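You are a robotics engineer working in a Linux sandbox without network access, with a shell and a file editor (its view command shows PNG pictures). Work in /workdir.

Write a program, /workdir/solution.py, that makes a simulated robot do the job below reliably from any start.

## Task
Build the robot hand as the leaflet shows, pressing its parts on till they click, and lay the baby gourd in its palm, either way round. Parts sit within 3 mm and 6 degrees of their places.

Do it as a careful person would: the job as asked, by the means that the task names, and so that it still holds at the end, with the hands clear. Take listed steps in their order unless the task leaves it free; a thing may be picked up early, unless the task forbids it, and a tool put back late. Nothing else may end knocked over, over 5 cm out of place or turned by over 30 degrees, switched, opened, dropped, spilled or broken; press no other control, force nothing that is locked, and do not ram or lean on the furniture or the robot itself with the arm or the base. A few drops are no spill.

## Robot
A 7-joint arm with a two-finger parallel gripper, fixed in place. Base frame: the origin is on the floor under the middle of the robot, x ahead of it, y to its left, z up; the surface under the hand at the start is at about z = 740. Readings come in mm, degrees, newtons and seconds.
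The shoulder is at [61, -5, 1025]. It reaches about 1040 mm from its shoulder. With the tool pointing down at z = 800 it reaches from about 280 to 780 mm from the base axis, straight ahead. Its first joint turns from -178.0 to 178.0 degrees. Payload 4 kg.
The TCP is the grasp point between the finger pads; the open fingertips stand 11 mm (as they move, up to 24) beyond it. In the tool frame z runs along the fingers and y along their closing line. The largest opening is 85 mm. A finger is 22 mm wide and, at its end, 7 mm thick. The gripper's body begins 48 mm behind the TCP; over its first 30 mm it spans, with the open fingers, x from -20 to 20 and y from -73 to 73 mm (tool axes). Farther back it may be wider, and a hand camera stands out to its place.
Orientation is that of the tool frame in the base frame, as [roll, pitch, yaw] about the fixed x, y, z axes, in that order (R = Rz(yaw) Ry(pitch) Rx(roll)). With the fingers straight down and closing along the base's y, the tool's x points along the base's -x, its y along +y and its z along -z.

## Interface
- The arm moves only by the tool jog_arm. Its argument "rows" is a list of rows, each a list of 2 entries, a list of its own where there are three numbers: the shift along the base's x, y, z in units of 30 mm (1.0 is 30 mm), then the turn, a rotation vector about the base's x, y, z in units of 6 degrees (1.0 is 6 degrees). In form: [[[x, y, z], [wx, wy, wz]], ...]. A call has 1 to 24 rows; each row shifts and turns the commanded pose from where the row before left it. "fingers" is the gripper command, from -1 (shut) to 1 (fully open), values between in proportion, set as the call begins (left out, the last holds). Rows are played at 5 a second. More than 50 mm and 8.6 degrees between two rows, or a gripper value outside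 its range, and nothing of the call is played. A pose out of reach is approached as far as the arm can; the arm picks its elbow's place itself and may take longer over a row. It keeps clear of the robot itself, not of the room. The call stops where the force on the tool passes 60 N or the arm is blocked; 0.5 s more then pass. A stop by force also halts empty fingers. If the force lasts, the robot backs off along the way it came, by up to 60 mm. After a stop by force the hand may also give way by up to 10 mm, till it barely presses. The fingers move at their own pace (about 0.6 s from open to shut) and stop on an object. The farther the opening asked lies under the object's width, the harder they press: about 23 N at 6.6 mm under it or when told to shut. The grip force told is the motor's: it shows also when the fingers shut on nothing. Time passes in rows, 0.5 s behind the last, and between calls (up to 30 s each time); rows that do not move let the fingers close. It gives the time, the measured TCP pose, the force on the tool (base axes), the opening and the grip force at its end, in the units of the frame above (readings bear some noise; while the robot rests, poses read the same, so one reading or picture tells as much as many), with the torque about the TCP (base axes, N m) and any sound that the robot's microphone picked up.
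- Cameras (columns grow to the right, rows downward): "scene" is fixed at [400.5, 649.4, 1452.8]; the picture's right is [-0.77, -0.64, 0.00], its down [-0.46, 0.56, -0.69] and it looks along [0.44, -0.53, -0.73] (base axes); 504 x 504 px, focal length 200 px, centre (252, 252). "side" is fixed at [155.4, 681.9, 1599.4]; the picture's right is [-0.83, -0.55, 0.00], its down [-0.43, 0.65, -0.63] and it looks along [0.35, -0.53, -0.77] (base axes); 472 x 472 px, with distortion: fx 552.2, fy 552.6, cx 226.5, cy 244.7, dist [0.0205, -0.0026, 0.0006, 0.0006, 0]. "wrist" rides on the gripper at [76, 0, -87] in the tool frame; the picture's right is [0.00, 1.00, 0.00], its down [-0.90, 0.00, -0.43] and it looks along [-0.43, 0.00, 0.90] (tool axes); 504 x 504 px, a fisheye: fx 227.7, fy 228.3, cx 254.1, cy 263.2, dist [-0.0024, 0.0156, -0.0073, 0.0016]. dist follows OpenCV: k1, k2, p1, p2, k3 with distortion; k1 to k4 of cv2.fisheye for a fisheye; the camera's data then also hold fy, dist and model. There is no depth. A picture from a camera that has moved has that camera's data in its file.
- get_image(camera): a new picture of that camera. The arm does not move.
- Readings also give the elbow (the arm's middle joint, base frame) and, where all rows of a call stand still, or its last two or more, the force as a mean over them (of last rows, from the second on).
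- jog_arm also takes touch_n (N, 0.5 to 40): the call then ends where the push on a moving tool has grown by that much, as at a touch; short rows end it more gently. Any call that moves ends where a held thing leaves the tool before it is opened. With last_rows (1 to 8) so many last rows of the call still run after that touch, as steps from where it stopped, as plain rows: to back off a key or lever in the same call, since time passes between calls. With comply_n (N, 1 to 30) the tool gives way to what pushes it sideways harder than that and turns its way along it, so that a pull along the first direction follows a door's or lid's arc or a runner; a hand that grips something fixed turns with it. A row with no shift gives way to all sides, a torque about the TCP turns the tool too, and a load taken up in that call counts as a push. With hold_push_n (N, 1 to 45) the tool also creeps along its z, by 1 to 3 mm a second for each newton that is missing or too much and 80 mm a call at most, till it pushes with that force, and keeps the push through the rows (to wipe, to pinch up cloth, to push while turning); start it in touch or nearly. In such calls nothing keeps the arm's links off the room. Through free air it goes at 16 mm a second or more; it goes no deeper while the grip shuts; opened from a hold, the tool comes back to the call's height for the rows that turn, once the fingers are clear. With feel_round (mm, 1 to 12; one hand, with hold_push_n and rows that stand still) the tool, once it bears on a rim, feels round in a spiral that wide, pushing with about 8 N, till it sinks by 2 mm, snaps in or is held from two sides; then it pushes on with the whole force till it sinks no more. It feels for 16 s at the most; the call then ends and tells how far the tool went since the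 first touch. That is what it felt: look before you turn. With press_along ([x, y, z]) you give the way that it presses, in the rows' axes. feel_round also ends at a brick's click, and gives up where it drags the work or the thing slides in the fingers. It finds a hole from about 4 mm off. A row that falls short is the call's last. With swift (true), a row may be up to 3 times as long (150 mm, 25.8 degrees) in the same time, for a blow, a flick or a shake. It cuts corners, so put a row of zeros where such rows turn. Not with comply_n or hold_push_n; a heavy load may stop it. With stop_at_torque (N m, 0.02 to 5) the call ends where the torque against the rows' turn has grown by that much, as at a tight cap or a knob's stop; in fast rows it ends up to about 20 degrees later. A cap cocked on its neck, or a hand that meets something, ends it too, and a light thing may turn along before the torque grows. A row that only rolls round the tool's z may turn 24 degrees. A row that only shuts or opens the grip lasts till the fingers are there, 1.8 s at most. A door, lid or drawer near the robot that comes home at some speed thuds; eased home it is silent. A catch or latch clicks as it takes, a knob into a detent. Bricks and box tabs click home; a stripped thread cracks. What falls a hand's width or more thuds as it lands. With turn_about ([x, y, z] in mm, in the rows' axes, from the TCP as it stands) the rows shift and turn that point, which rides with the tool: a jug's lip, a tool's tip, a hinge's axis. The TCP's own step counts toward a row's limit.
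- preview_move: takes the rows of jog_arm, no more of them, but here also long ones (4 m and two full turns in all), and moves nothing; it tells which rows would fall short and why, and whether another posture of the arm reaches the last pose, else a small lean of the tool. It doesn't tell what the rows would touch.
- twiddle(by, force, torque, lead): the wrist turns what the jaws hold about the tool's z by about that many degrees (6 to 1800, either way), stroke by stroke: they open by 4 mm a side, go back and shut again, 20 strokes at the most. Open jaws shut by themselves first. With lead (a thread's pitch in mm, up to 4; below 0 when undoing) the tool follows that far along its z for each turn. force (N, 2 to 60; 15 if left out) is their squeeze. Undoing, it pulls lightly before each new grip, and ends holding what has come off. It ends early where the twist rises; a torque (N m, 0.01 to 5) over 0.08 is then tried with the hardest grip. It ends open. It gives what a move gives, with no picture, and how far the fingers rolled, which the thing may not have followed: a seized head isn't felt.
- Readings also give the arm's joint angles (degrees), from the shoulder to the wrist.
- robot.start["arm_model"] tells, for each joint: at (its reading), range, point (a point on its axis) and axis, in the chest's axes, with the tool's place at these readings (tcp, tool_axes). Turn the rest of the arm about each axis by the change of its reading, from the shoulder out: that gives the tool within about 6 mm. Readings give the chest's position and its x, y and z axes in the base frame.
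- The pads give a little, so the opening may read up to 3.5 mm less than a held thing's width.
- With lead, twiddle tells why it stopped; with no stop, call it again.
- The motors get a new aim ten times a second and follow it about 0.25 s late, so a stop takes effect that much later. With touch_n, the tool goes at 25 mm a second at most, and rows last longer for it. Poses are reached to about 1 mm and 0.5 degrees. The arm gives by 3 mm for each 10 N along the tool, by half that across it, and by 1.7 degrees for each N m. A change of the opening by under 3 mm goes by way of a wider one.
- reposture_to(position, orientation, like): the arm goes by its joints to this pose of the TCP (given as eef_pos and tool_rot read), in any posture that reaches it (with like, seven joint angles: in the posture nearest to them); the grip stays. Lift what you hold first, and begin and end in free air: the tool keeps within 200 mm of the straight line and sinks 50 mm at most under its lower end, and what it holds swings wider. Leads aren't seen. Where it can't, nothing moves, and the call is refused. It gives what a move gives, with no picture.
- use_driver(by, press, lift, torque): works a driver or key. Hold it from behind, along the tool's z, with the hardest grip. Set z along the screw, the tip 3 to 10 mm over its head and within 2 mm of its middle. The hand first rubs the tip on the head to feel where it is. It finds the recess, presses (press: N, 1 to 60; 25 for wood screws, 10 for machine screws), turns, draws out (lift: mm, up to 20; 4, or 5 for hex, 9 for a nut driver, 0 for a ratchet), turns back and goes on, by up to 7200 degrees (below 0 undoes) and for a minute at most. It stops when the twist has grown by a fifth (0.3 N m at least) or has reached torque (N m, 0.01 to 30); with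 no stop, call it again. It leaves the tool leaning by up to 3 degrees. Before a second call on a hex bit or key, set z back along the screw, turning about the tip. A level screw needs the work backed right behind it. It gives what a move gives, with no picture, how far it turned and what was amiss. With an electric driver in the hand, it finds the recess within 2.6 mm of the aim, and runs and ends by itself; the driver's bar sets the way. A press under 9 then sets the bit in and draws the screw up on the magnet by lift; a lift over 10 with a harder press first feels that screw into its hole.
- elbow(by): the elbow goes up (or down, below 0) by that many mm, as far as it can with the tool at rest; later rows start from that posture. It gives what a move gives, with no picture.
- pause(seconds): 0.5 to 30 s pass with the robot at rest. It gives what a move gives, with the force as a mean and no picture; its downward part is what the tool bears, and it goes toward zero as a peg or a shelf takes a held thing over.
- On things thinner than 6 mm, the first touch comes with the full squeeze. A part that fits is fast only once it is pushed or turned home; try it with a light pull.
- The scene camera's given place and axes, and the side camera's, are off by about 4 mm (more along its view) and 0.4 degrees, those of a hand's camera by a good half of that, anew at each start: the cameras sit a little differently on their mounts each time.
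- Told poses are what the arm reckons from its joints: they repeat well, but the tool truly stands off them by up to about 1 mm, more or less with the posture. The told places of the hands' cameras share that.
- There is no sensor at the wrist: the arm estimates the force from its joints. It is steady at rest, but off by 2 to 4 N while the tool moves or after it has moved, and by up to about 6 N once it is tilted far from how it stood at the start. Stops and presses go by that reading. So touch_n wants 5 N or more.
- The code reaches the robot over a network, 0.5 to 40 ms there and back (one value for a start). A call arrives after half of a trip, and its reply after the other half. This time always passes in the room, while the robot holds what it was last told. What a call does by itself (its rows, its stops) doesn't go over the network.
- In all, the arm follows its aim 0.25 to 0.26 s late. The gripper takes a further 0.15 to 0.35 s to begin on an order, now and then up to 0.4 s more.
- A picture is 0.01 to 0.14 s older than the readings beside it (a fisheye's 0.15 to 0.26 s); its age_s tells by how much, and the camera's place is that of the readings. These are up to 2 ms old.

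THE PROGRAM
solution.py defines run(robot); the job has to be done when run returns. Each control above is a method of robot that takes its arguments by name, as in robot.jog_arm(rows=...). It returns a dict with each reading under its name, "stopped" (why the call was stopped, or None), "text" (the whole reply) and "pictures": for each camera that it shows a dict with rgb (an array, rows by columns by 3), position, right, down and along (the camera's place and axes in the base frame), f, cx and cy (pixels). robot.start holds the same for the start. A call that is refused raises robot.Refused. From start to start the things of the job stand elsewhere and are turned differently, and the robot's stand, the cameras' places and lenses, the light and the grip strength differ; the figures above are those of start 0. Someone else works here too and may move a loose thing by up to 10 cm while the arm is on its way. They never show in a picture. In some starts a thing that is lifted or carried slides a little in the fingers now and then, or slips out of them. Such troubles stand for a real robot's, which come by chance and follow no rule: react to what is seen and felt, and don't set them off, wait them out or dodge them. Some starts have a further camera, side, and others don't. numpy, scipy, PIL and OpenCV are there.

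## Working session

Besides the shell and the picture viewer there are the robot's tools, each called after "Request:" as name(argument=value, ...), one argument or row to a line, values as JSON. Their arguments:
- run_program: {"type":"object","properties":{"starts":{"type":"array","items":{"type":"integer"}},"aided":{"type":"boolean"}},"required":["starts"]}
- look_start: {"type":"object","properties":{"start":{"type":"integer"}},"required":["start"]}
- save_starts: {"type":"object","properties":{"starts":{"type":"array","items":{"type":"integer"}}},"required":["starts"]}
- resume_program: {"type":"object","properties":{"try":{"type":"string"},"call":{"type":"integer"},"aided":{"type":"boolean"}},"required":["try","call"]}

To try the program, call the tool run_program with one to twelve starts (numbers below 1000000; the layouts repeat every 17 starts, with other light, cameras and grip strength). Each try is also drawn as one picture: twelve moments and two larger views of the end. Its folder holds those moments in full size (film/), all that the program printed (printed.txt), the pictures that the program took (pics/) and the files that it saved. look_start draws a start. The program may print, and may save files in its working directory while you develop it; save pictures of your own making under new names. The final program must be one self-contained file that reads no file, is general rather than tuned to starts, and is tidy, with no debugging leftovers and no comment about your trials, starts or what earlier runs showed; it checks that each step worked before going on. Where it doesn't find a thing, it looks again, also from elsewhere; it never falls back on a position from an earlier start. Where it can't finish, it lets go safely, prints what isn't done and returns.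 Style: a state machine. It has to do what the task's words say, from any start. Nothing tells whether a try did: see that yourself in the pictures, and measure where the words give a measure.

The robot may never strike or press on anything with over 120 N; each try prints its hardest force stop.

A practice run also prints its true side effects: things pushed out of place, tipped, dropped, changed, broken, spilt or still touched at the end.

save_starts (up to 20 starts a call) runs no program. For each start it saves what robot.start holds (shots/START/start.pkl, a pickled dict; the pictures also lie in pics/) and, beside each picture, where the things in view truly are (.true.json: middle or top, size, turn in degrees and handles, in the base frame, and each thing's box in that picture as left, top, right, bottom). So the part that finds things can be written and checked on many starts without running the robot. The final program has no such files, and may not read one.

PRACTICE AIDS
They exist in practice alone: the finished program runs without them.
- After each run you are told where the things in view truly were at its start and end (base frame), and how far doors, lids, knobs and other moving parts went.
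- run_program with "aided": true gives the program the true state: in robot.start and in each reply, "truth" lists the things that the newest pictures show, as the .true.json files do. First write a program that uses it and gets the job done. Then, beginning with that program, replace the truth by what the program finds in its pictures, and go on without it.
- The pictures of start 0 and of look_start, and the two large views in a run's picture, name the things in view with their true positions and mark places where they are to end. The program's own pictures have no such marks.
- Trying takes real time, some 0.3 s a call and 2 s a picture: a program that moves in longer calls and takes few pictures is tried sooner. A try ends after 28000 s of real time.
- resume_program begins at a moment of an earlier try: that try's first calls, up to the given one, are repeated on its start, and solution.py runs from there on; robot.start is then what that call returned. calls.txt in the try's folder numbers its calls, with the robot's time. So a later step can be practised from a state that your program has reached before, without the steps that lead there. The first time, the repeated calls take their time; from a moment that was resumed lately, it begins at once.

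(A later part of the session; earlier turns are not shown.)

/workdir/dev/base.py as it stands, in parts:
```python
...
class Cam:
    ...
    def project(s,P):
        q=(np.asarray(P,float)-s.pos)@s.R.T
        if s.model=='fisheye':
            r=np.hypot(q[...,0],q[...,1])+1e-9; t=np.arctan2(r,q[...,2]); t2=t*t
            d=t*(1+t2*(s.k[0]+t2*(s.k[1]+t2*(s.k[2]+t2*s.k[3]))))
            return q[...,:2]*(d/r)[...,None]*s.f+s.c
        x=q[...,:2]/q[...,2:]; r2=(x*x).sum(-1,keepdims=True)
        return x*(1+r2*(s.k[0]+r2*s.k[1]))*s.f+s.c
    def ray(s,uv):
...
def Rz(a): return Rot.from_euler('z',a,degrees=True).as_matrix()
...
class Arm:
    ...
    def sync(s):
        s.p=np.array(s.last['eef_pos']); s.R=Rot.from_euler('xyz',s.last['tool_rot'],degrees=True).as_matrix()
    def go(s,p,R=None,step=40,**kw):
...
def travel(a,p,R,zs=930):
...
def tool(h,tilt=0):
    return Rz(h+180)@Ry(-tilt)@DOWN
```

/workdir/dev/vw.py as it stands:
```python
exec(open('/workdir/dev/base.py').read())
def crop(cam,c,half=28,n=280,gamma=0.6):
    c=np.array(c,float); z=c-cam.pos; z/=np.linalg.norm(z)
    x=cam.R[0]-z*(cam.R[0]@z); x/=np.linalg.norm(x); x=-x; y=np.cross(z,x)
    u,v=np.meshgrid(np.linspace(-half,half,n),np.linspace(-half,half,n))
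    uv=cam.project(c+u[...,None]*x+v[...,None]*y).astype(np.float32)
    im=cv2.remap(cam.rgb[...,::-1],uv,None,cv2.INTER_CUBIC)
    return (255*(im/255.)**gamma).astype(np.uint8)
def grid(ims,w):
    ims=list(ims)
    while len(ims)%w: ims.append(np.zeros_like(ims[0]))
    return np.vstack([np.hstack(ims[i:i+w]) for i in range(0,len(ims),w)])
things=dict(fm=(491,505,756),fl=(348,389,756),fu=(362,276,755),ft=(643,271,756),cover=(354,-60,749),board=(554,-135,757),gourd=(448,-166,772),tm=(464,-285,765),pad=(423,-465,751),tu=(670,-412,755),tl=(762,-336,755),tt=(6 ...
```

View /workdir/v/a.png

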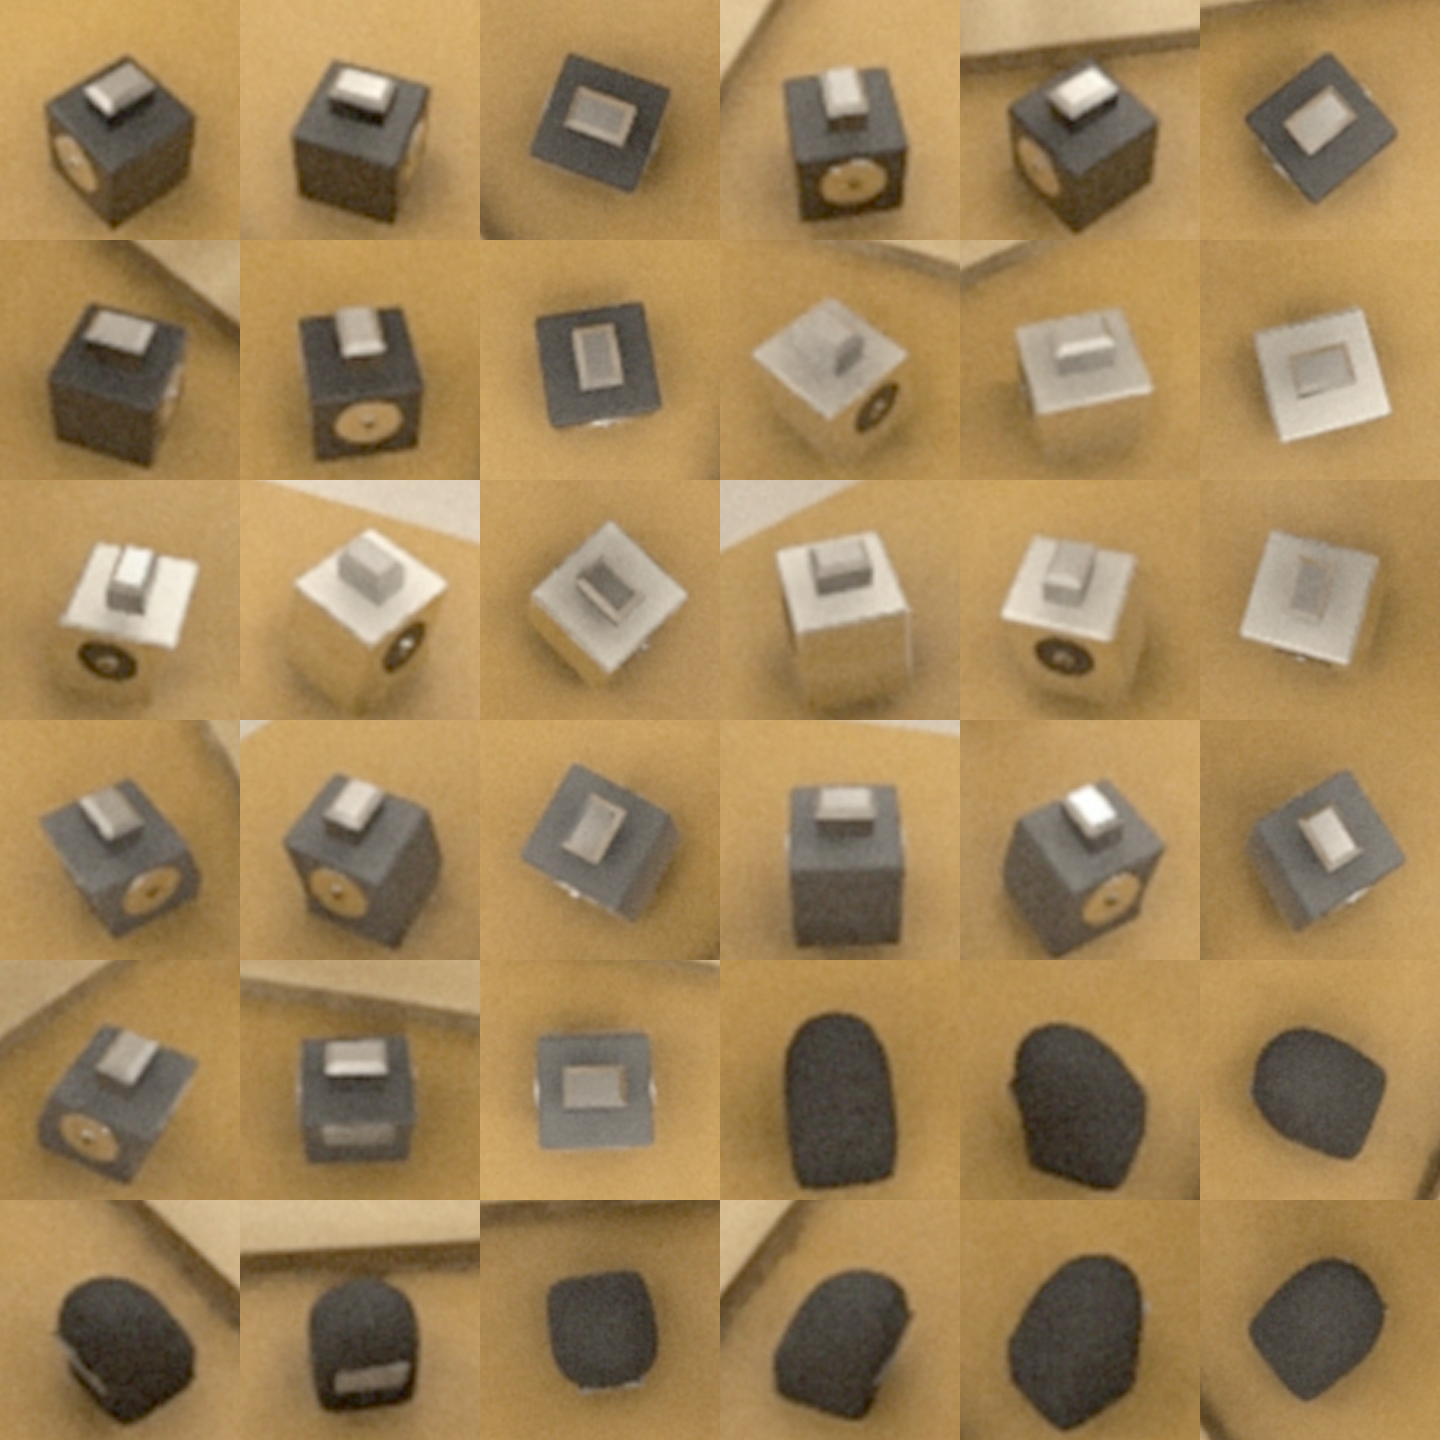

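View /workdir/v/b.png

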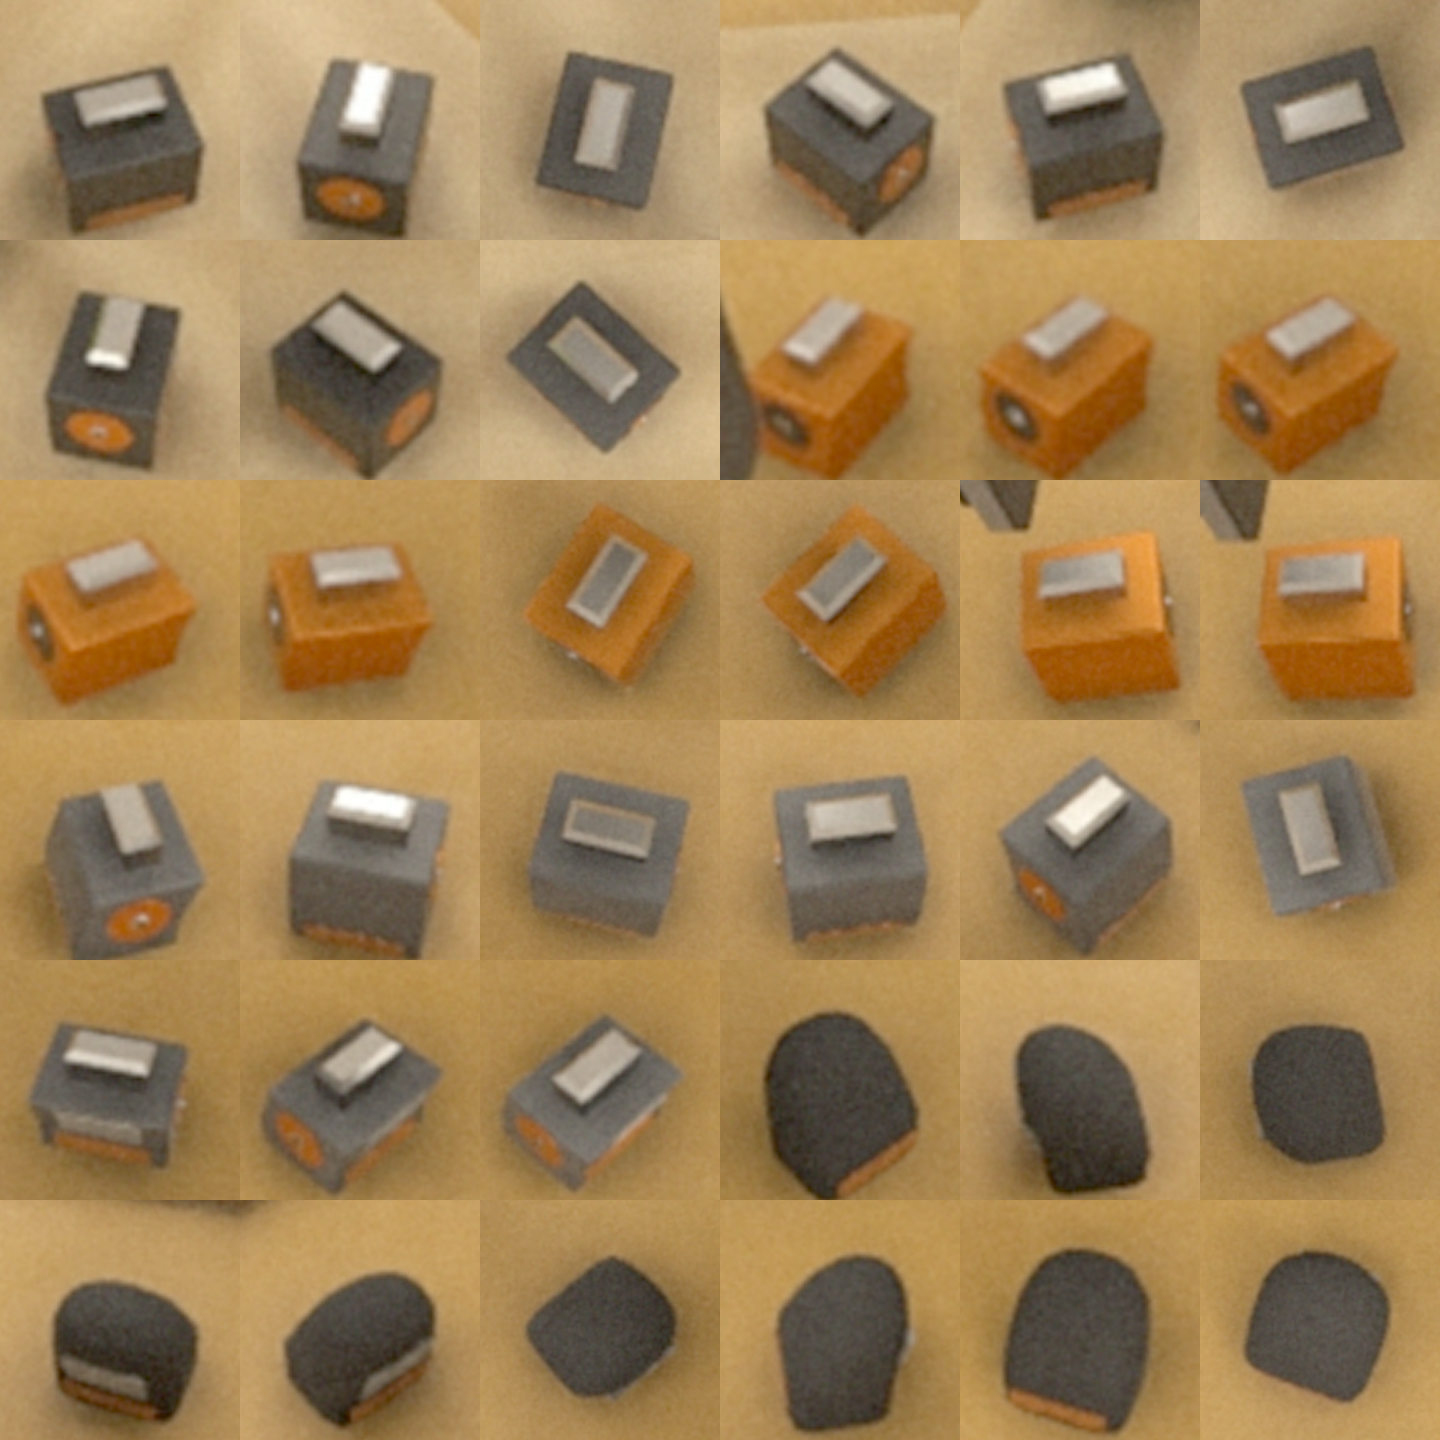

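View /workdir/v/c.png

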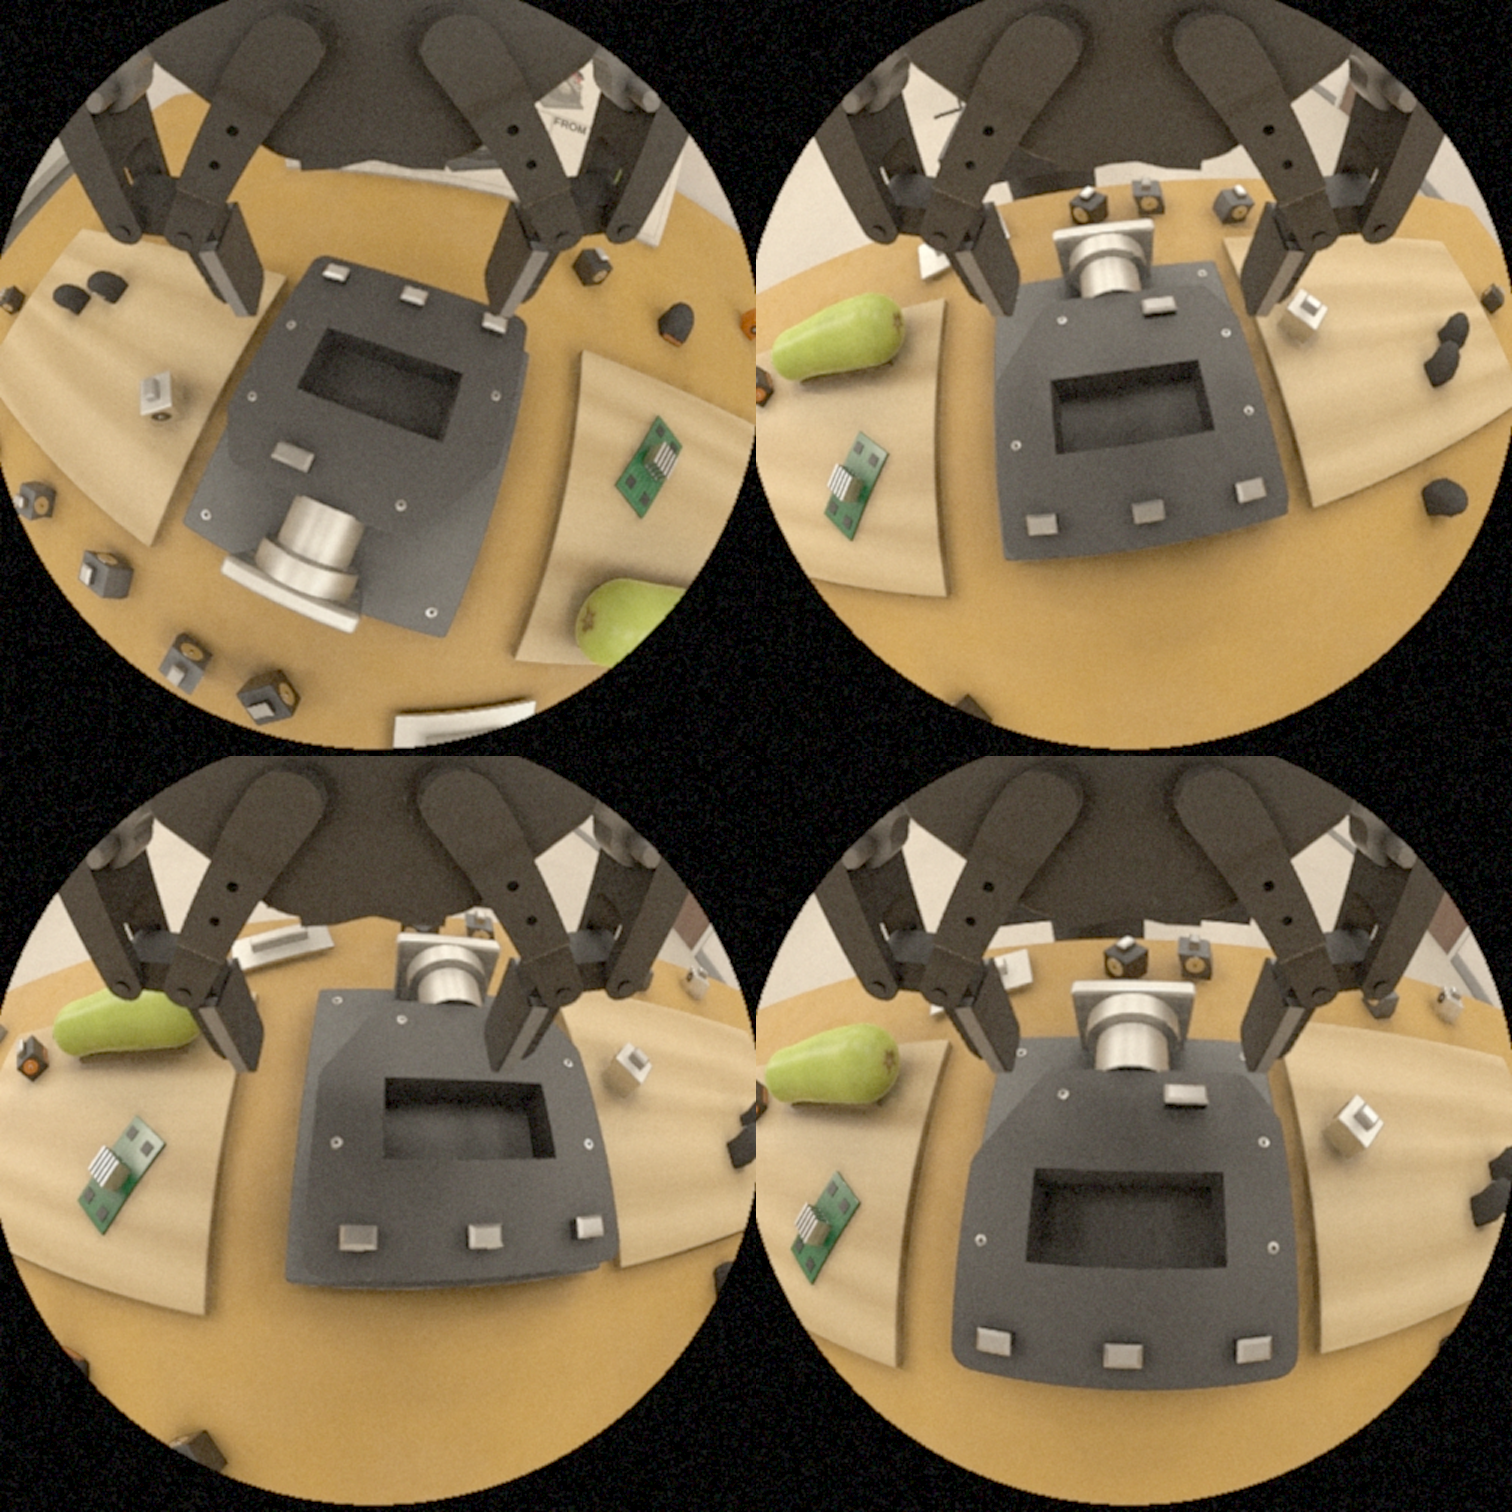

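```bash
cd /workdir; cat > dev/ba0.py <<'EOF'
exec(open('dev/vw.py').read())
from scipy.optimize import least_squares
np.set_printoptions(precision=2,suppress=True,linewidth=150)
o=pickle.load(open('runs/004_start0/out.pkl','rb'))
cams=[Cam(r['pictures']['wrist']) for r in o[:26]]
rel=[]
for r in o:
    c=Cam(r['pictures']['wrist']); l=r['last']; R=Rot.from_euler('xyz',l['tool_rot'],degrees=True).as_matrix()
    rel.append(np.r_[R.T@(c.pos-l['eef_pos']),(c.R@R).ravel()])
print(np.round(np.median(rel,0),4).tolist(),np.std(rel,0))
def px(x,y): return np.array([503-(x/1.5-0.17),503-(y/1.5-0.17)])
def tri(obs):
    A=np.zeros((3,3)); b=np.zeros(3)
    for c,uv in obs:
        d=c.ray(uv); M=np.eye(3)-np.outer(d,d); A+=M; b+=M@c.pos
    return np.linalg.solve(A,b)
P=[tri([(cams[0],px(*a)),(cams[i],px(*b))]) for a,i,b in [((291,325),6,(1248-756,410)),((252,396),6,(1226-756,332)),((496,396),6,(1016-756,444)),((401,505),6,(1062-756,320)),((205,514),6,(1202-756,273)),((431,612),15,(337,1000-756))]]
P=np.array(P); print(P)
def corr(c,x):
    import copy; d=copy.copy(c); d.pos=c.pos+x[:3]@c.R; d.R=Rot.from_rotvec(x[3:6],degrees=True).as_matrix()@c.R; return d
x=np.zeros(6)
for it in range(3):
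    obs=[]
    for i,c in enumerate(cams):
        g=c.rgb.mean(2).astype(np.float32); d=corr(c,x)
        for k,p in enumerate(P):
            uv=d.project(p); s=228/np.linalg.norm(p-d.pos)
            if np.linalg.norm(uv-d.c)>235 or uv[1]>400: continue
            dog=cv2.GaussianBlur(g,None,max(1.5*s,.9))-cv2.GaussianBlur(g,None,max(2.6*s,1.8))
            r=int(s*(4 if it==0 else 1.5))+2; u,v=np.round(uv).astype(int); w=dog[v-r:v+r+1,u-r:u+r+1]
            b,a=np.unravel_index(w.argmax(),w.shape)
            if min(a,b)==0 or max(a,b)==2*r or w.max()<4: continue
            da=(w[b,a+1]-w[b,a-1])/2/(2*w[b,a]-w[b,a+1]-w[b,a-1]); db=(w[b+1,a]-w[b-1,a])/2/(2*w[b,a]-w[b+1,a]-w[b-1,a])
            obs.append((i,k,u-r+a+da,v-r+b+db))
    def res(z):
        cs=[corr(c,z[:6]) for c in cams]; Q=z[6:].reshape(-1,3)
        return np.concatenate([cs[i].project(Q[k])-(u,v) for i,k,u,v in obs])
    s=least_squares(res,np.r_[x,P.ravel()],loss='cauchy',f_scale=0.5)
    x=s.x[:6]; P=s.x[6:].reshape(-1,3); print(len(obs),np.median(abs(s.fun)),x,np.sqrt(np.diag(np.linalg.inv(s.jac.T@s.jac)))[:9]*0.3)
print(P); print((P-[514,60,740])@Rz(-91))
np.save('dev/cal0.npy',x)
E=s.fun.reshape(-1,2)
for i in range(26): print(i,np.median([e for e,ob in zip(E,obs) if ob[0]==i],0),sum(ob[0]==i for ob in obs),end=' | ')
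EOF
python3 dev/ba0.py
```

```text
[75.7374, 0.0027, -86.562, -0.0009, 1.0, -0.0002, -0.9027, -0.0008, -0.4302, -0.4302, -0.0001, 0.9027] [0.77 0.8  0.31 0.   0.   0.   0.   0.   0.   0.   0.   0.  ]
[[549.72 115.22 785.53]
 [506.67 116.54 785.62]
 [546.69   4.44 786.09]
 [484.09  32.69 785.23]
 [437.04 131.13 748.14]
 [434.41  -4.15 750.33]]
151 0.2989927265757615 [ -0.41   6.08 -10.03   0.16  -0.26   0.12] [0.1  3.43 7.22 0.04 0.03 0.05 0.08 0.09 8.03]
144 0.2697889819136776 [ -0.38   6.29 -10.53   0.16  -0.24   0.1 ] [0.1  3.4  7.16 0.04 0.03 0.05 0.08 0.09 7.97]
144 0.2696858743505146 [ -0.38   6.29 -10.51   0.16  -0.24   0.1 ] [0.1  3.4  7.16 0.04 0.03 0.05 0.08 0.09 7.97]
[[548.43 113.77 802.14]
 [506.55 114.86 801.5 ]
 [546.07   6.17 802.2 ]
 [484.77  33.2  801.13]
 [439.08 127.25 765.88]
 [436.82  -2.73 766.76]]
[[-54.36  33.49  62.14]
 [-54.72  -8.41  61.5 ]
 [ 53.26  33.    62.2 ]
 [ 27.31 -28.76  61.13]
 [-65.94 -76.09  25.88]
 [ 64.06 -76.07  26.76]]
0 [-0.02  0.06] 6 | 1 [-0.08 -0.  ] 6 | 2 [-0.07 -0.6 ] 6 | 3 [ 0.02 -0.34] 6 | 4 [ 0.18 -0.43] 6 | 5 [ 0.29 -0.16] 6 | 6 [ 0.58 -0.04] 5 | 7 [0.42 0.27] 6 | 8 [-0.33  0.12] 6 | 9 [-0.01  0.19] 6 | 10 [0.04 0.14] 6 | 11 [-0.22  0.08] 6 | 12 [ 0.16 -0.07] 6 | 13 [0.19 0.17] 6 | 14 [0.12 0.05] 4 | 15 [0.01 0.28] 5 | 16 [-0.2   0.21] 5 | 17 [-0.17  0.2 ] 6 | 18 [-0.64  0.27] 4 | 19 [-0.19  0.27] 5 | 20 [ 0.29 -0.16] 5 | 21 [-0.2  -0.12] 6 | 22 [-0.29 -0.03] 4 | 23 [-0.02 -0.56] 6 | 24 [-0.31 -0.31] 6 | 25 [ 0.26 -0.16] 5 | 
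```

```bash
cd /workdir; sed -i 's/return np.concatenate(\[cs\[i\].project(Q\[k\])-(u,v) for i,k,u,v in obs\])/return np.concatenate([cs[i].project(Q[k])-(u,v) for i,k,u,v in obs]+[[z[2]*.9-z[1]*.43,0]])/' dev/ba0.py; cat >> dev/ba0.py <<'EOF'
def rect(cs,c,yaw,z,hx,hy,res):
    u,v=np.meshgrid(np.arange(-hx,hx+1e-6,res),np.arange(hy,-hy-1e-6,-res))
    Pw=np.stack([u,v,u*0],-1)@Rz(yaw).T+[c[0],c[1],z]
    acc=0;ws=0
    for cam in cs:
        d=corr(cam,x); uv=d.project(Pw).astype(np.float32)
        w=((np.linalg.norm(uv-d.c,axis=-1)<240)&((uv[...,1]<290)|((abs(uv[...,0]-254)<72)&(uv[...,1]<380))))/np.linalg.norm(Pw-d.pos,axis=-1)**4*1e8
        acc=acc+cv2.remap(d.rgb[...,::-1],uv,None,cv2.INTER_CUBIC)*w[...,None]; ws=ws+w
    im=(255*(acc/(ws[...,None]+1e-9)/255)**.55).astype(np.uint8)
    for a in range(-200,200,10):
        for b in range(-200,200,10):
            cv2.circle(im,(int(round((a+hx)/res)),int(round((hy-b)/res))),2 if a%50==0 and b%50==0 else 0,(0,0,255),-1)
    return im
cv2.imwrite('v/a.png',np.hstack([rect(cams,(514,60),-91.3,z,95,105,.25) for z in (786,750)]))
g=lambda n:[Cam(r['pictures']['wrist']) for r in o if r['name']==n]
ims=[]
for n in ['cover','board','pad']: ims+=[crop(c,things[n],52,300) for c in g(n)[:8]]
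ims+=[crop(c,things['gourd'],95,300) for c in g('gourd')[2:8]]
cv2.imwrite('v/b.png',grid(ims,5))
EOF
python3 dev/ba0.py | sed -n 8,23p | cut -c1-200
```

```text
151 0.2898008034468944 [-0.39  1.08  0.5   0.15 -0.26  0.15] [0.1  0.16 0.28 0.04 0.03 0.05 0.08 0.09 0.37]
144 0.27136637812955655 [-0.36  1.06  0.49  0.15 -0.25  0.13] [0.1  0.16 0.28 0.04 0.03 0.05 0.08 0.09 0.37]
144 0.2713803492102329 [-0.36  1.06  0.49  0.15 -0.25  0.13] [0.1  0.16 0.28 0.03 0.03 0.05 0.08 0.09 0.37]
[[548.43 113.8  789.89]
 [506.53 114.87 789.32]
 [546.12   6.17 789.98]
 [484.8   33.17 788.92]
 [439.06 127.23 753.67]
 [436.86  -2.81 754.52]]
[[-54.4   33.48  49.89]
 [-54.74  -8.43  49.32]
 [ 53.27  33.05  49.98]
 [ 27.33 -28.73  48.92]
 [-65.91 -76.1   13.67]
 [ 64.15 -76.03  14.52]]
0 [-0.02  0.  ] 6 | 1 [-0.13  0.02] 6 | 2 [-0.02 -0.58] 6 | 3 [ 0.01 -0.35] 6 | 4 [ 0.19 -0.47] 6 | 5 [ 0.31 -0.17] 6 | 6 [ 0.54 -0.02] 5 | 7 [0.44 0.23] 6 | 8 [-0.41  0.16] 6 | 9 [-0.    0.19] 6 | 10
```

View /workdir/v/a.png

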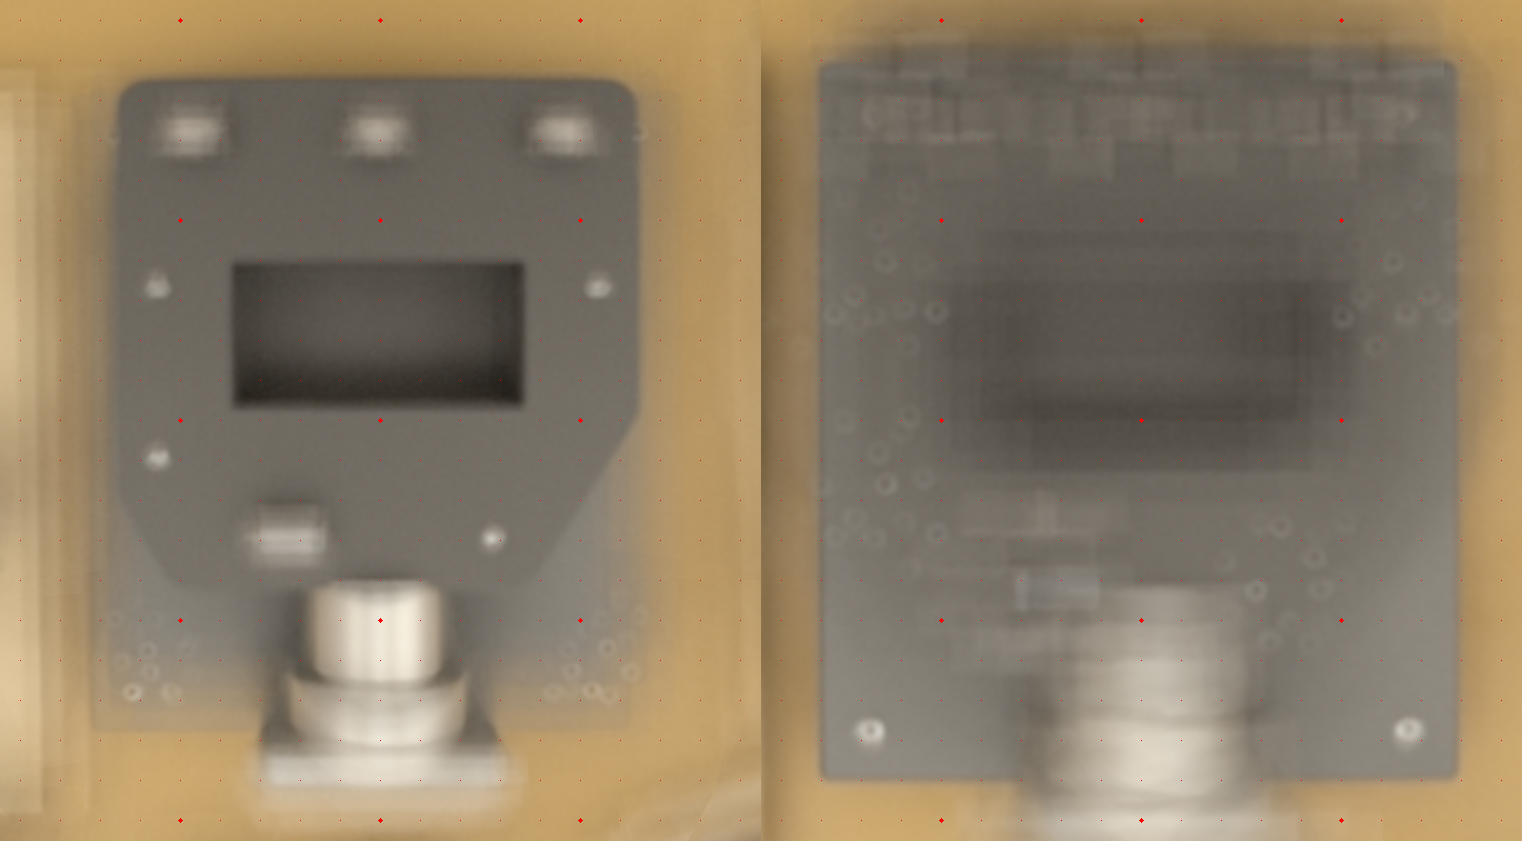

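View /workdir/v/b.png

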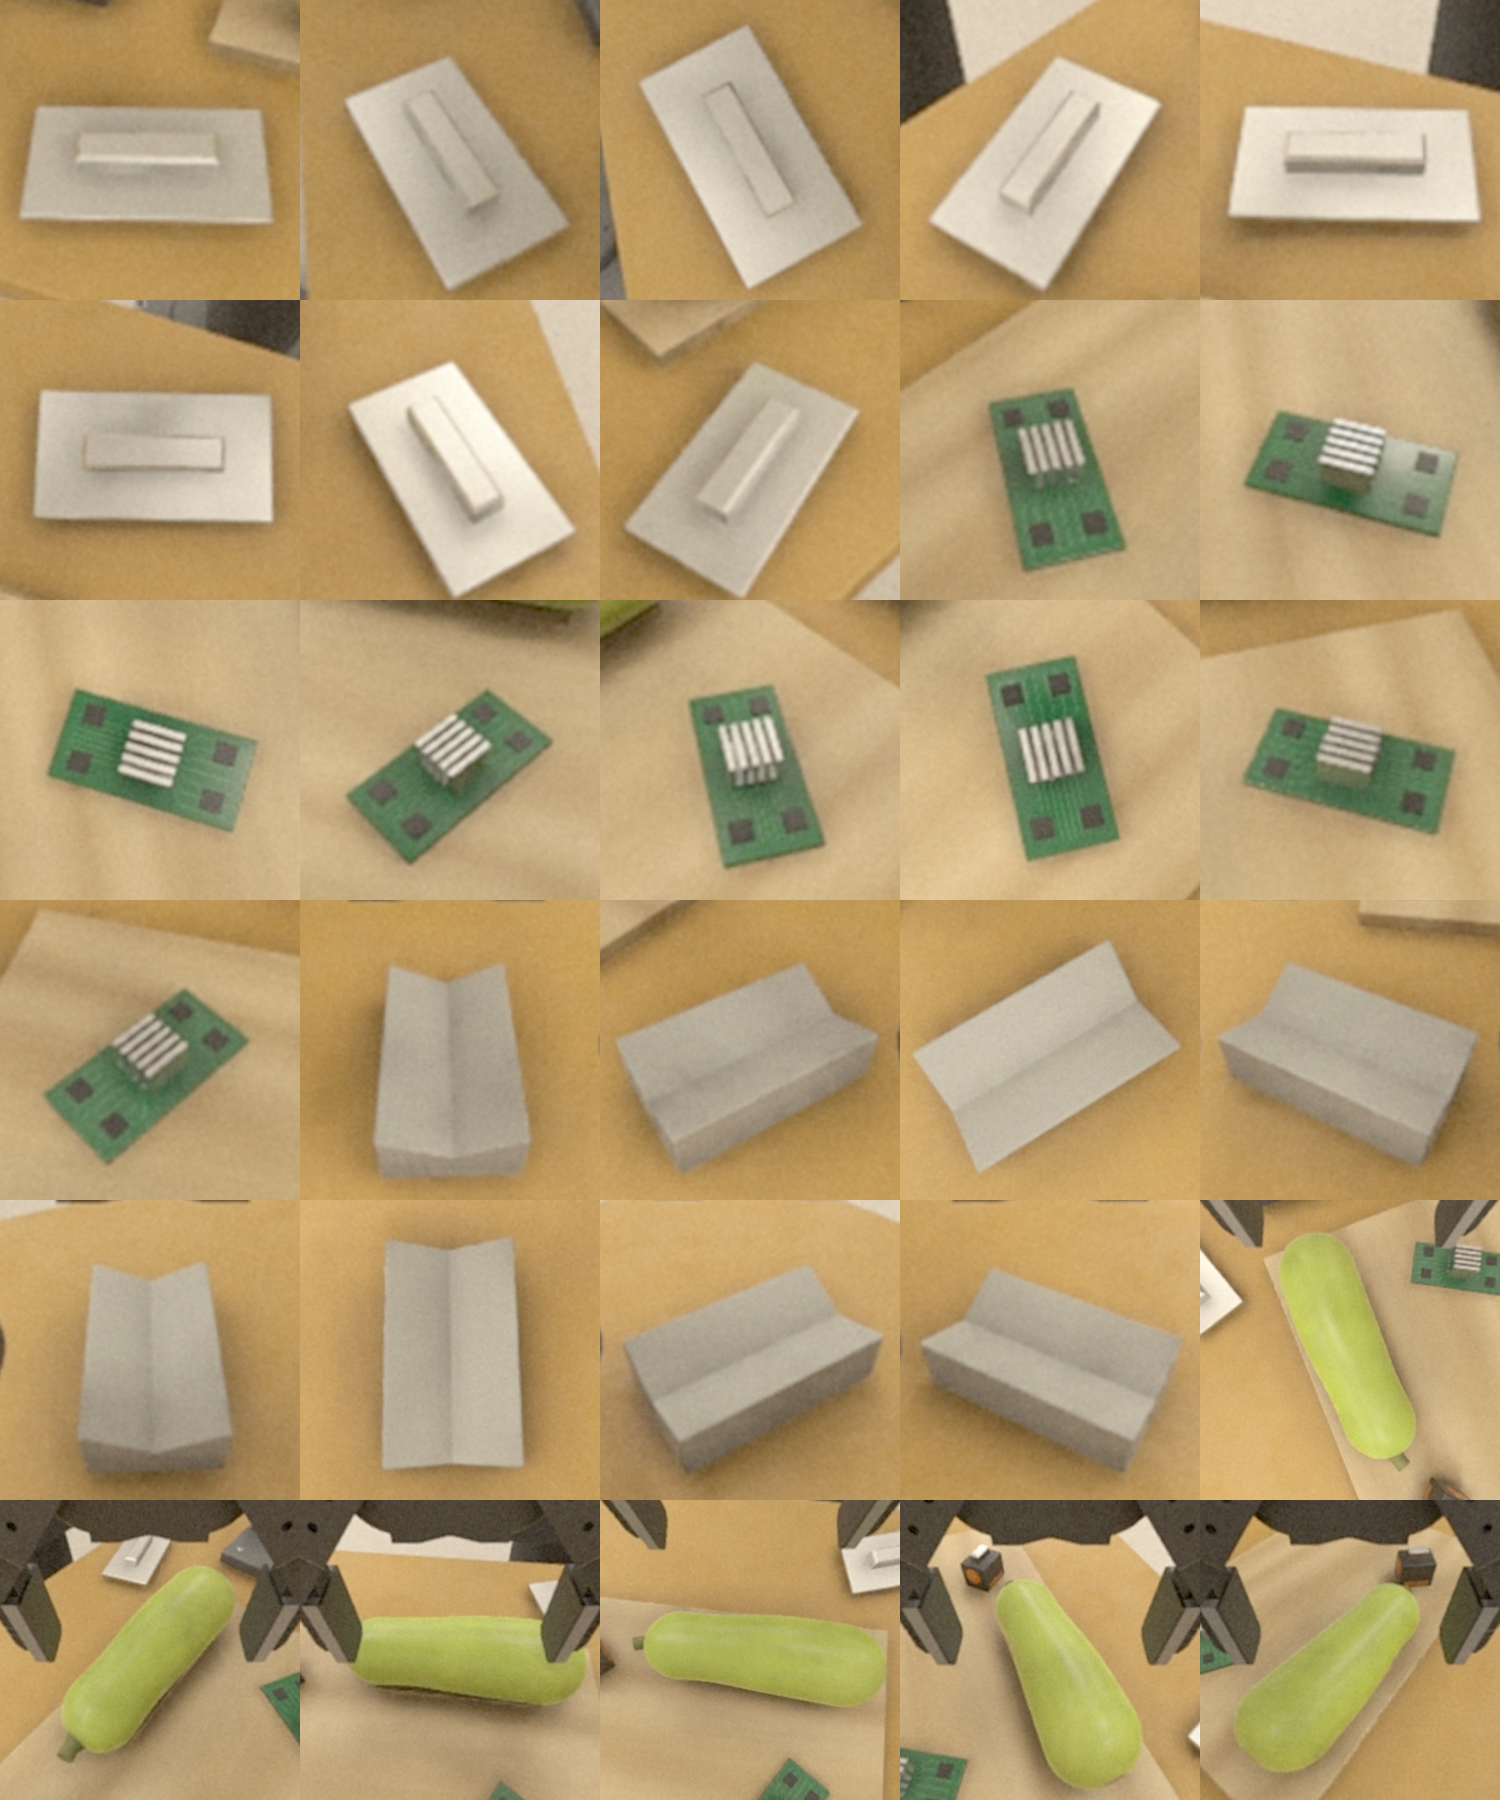

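```bash
cd /workdir; cat > dev/exp1.py <<'EOF'
def run(robot):
    a=Arm(robot); out=[]
    def shot(name,cam='wrist'):
        l=robot.pause(seconds=0.5)
        r=robot.get_image(camera=cam); r['name']=name; r['last']=l; out.append(r)
    def rep(t):
        l=a.last; extra=[x for x in l['text'].split('\n') if x.split(':')[0] not in ('time','eef_pos','tool_rot','ft_force','wrist_torque','grip_width','grip_force','joint angles','elbow','chest position','chest axes',"joints allow a turn about the tool's z of")]
        print(t,l['time'],l['eef_pos'],l['tool_rot'],l['ft_force'],l['grip_width'],l['grip_force'],extra)
    def jog(d,n=1,**kw):
        a.last=robot.jog_arm(rows=[[(np.array(d)/30/n).tolist(),[0,0,0]]]*n,**kw); a.sync()
    def grip(w): jog([0,0,0],5,fingers=w/42.5-1)
    def settle(p,R):
        for _ in range(2):
            jog([0,0,0],2); a.go(p,R)
        jog([0,0,0],2)
    S=lambda x,y,z: np.array([513.6,60.5,740])+Rz(-91.3)@[x,y,z]
    def pick(p,h,w):
        p=np.array(p,float); R=tool(h); travel(a,p+[0,0,50],R); grip(w); settle(p+[0,0,40],R); a.go(p,R,step=10); rep('at'); grip(0); rep('gripped'); jog([0,0,50],3); shot('held')
    def place(p,h,w,n,fmax=35):
        R=tool(h); travel(a,p+[0,0,10],R); settle(p,R); rep('above'); shot('above')
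        for i in range(n):
            jog([0,0,-1.5]); rep('  down')
            if abs(a.last['ft_force'][2])>fmax: break
        jog([0,0,0],3); rep('still'); shot('in'); grip(w); rep('open'); jog([0,0,40],3); shot('done')
    pick([554,-135,749+4+24],-32+90,45); place(S(0,22,49+28+2),-1.3,30,24)
    pick([354,-60,740+9+24],107,35); place(S(0,22,49+33+2),88.7,30,14)
    pick([423,-465,740+6+22],159-180,70); place(S(0,22,49+12+28+2),-91.3,60,16)
    pick([491,505,740+8+24],-151+90,50); place(S(0,72,49+6+32+2),-1.3,36,14)
    pickle.dump(out,open('out.pkl','wb'))
EOF
cat dev/base.py dev/exp1.py > solution.py
```

```text
(no output)
```

Request:
run_program(
  starts=[0],
  aided=true,
)

```text
start 0: the program ran to its end; ended at 196 s after 192 calls; force stops 0; side effects: none; picture: runs/005_start0/film.png
truly, at the start (base frame, mm): robot hand stand middle [514.0, 60.0, 772.0], turned -91.0 degrees; palm pad middle [423.0, -465.0, 751.0], turned 159.0 degrees; baby gourd middle [448.0, -166.0, 772.0], turned -90.0 degrees; driver board middle [554.0, -135.0, 757.0], turned -32.0 degrees; palm cover middle [354.0, -60.0, 749.0], turned 107.0 degrees; finger motor middle [491.0, 505.0, 756.0], turned -151.0 degrees; finger lower link middle [487.0, 187.0, 765.0], turned -142.0 degrees; finger upper link middle [362.0, 276.0, 755.0], turned -76.0 degrees; finger tip middle [643.0, 271.0, 756.0], turned 94.0 degrees; finger motor middle [350.0, 57.0, 756.0], turned 139.0 degrees; finger lower link middle [769.0, 341.0, 756.0], turned -15.0 degrees; finger upper link middle [342.0, 109.0, 755.0], turned -8.0 degrees; finger tip middle [548.0, 313.0, 765.0], turned -91.0 degrees; finger motor middle [711.0, -74.0, 756.0], turned -149.0 degrees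; finger lower link middle [348.0, 389.0, 756.0], turned 68.0 degrees; finger upper link middle [361.0, 183.0, 755.0], turned -175.0 degrees
truly, at the end (base frame, mm): robot hand stand middle [514.0, 60.0, 772.0], turned -91.0 degrees; palm pad middle [536.0, 60.0, 807.0], turned 89.0 degrees; baby gourd middle [448.0, -166.0, 772.0], turned -90.0 degrees; driver board middle [536.0, 59.0, 779.0], turned -91.0 degrees; palm cover middle [536.0, 59.0, 797.0], turned 89.0 degrees; finger motor middle [584.0, 58.0, 808.0], turned -91.0 degrees; finger lower link middle [487.0, 187.0, 765.0], turned -142.0 degrees; finger upper link middle [362.0, 276.0, 755.0], turned -76.0 degrees; finger tip middle [643.0, 271.0, 756.0], turned 94.0 degrees; finger motor middle [350.0, 57.0, 756.0], turned 139.0 degrees; finger lower link middle [769.0, 341.0, 756.0], turned -15.0 degrees; finger upper link middle [342.0, 109.0, 755.0], turned -8.0 degrees; finger tip middle [548.0, 313.0, 765.0], turned -91.0 degrees; finger motor middle [711.0, -74.0, 756.0], turned -149.0 degrees; finger lower link middle [348.0, 389.0, 756.0], turned 68.0 degrees; finger upper link middle [361.0, 183.0, 755.0], turned -175.0 degrees
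6.1, 59.5, 824.6] [-180.0, 0.3, -91.4] [-4.5, -2.5, 20.9] 44.0 22.7 []
  down 137.9 [536.2, 59.5, 824.6] [-180.0, 0.3, -91.4] [-4.9, -2.4, 22.8] 44.0 22.9 []
  down 138.6 [536.2, 59.5, 824.5] [-180.0, 0.3, -91.4] [-6.1, -2.5, 26.6] 44.0 23.2 []
  down 139.3 [536.3, 59.5, 824.4] [-179.9, 0.4, -91.4] [-6.9, -2.6, 28.4] 44.0 22.8 []
  down 140.1 [536.4, 59.7, 821.5] [-180.0, 0.4, -91.4] [-6.3, -2.3, 26.9] 44.0 22.9 []
  down 140.8 [536.4, 59.8, 821.3] [-179.9, 0.4, -91.4] [-6.4, -2.7, 28.3] 44.0 23.2 []
still 141.9 [536.5, 59.8, 821.3] [-179.9, 0.4, -91.4] [-6.3, -2.6, 28.3] 44.0 22.7 ['mean force: [-6.31, -2.61, 28.3]']
open 145.8 [536.1, 59.8, 821.4] [-179.9, 0.4, -91.4] [-0.6, 0.4, 1.0] 60.4 0.1 ['mean force: [-0.58, 0.14, 1.07]']
at 161.6 [490.7, 505.1, 772.9] [180.0, -0.2, -60.9] [-0.1, 0.4, 1.0] 50.4 0.1 []
gripped 163.7 [490.8, 505.0, 772.1] [180.0, -0.2, -60.9] [0.1, 1.1, 0.7] 24.0 23.0 ['mean force: [0.05, 1.02, 0.83]']
above 177.0 [584.5, 58.7, 830.1] [179.9, 0.3, -1.3] [-4.4, 0.3, 6.6] 24.0 23.1 ['mean force: [-4.39, 0.28, 6.69]']
  down 178.8 [584.6, 58.8, 830.1] [179.9, 0.3, -1.3] [-5.0, 0.0, 8.2] 24.0 23.0 []
  down 179.5 [584.6, 58.8, 830.1] [179.9, 0.3, -1.3] [-6.1, -0.1, 11.9] 24.0 22.4 []
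  down 180.3 [584.5, 58.7, 830.1] [179.9, 0.3, -1.3] [-6.8, -0.3, 13.5] 24.0 22.4 []
  down 181.0 [584.6, 58.7, 829.9] [179.9, 0.2, -1.3] [-7.4, -0.5, 16.3] 24.0 22.4 []
  down 181.7 [584.2, 58.1, 823.6] [179.9, 0.0, -1.3] [-7.0, -0.4, 7.5] 24.0 22.2 ['heard: snap']
  down 182.4 [584.2, 58.1, 823.6] [179.9, 0.1, -1.3] [-8.1, -0.7, 10.0] 24.0 22.8 []
  down 183.2 [584.2, 58.1, 823.6] [179.9, 0.1, -1.3] [-9.2, -0.9, 12.9] 24.0 22.6 []
  down 183.9 [584.2, 58.1, 823.6] [179.9, 0.1, -1.3] [-10.2, -1.2, 15.7] 24.0 22.5 []
  down 184.6 [584.2, 58.1, 823.6] [179.9, 0.1, -1.3] [-11.3, -1.3, 19.1] 24.0 22.7 []
  down 185.4 [584.2, 58.1, 823.6] [179.9, 0.1, -1.3] [-11.8, -1.4, 20.5] 24.0 22.8 []
  down 186.1 [584.3, 58.1, 823.3] [179.9, 0.1, -1.4] [-12.7, -1.5, 23.7] 24.0 22.4 []
  down 186.8 [584.3, 58.3, 822.8] [179.9, 0.0, -1.3] [-12.3, -0.6, 24.5] 24.0 22.8 []
  down 187.6 [584.5, 58.3, 822.3] [-180.0, 0.0, -1.3] [-12.8, -1.0, 27.0] 24.0 22.8 []
  down 188.3 [584.5, 58.3, 822.3] [-180.0, 0.0, -1.3] [-13.7, -1.2, 29.0] 24.0 23.0 []
still 189.4 [584.6, 58.0, 822.3] [-180.0, 0.0, -1.3] [-13.8, -1.0, 29.2] 24.0 23.1 ['mean force: [-13.8, -1.14, 29.14]']
open 193.2 [584.5, 58.0, 822.3] [-180.0, -0.1, -1.3] [-0.6, 0.9, 1.3] 36.0 0.0 ['mean force: [-0.82, 0.83, 1.37]']
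```

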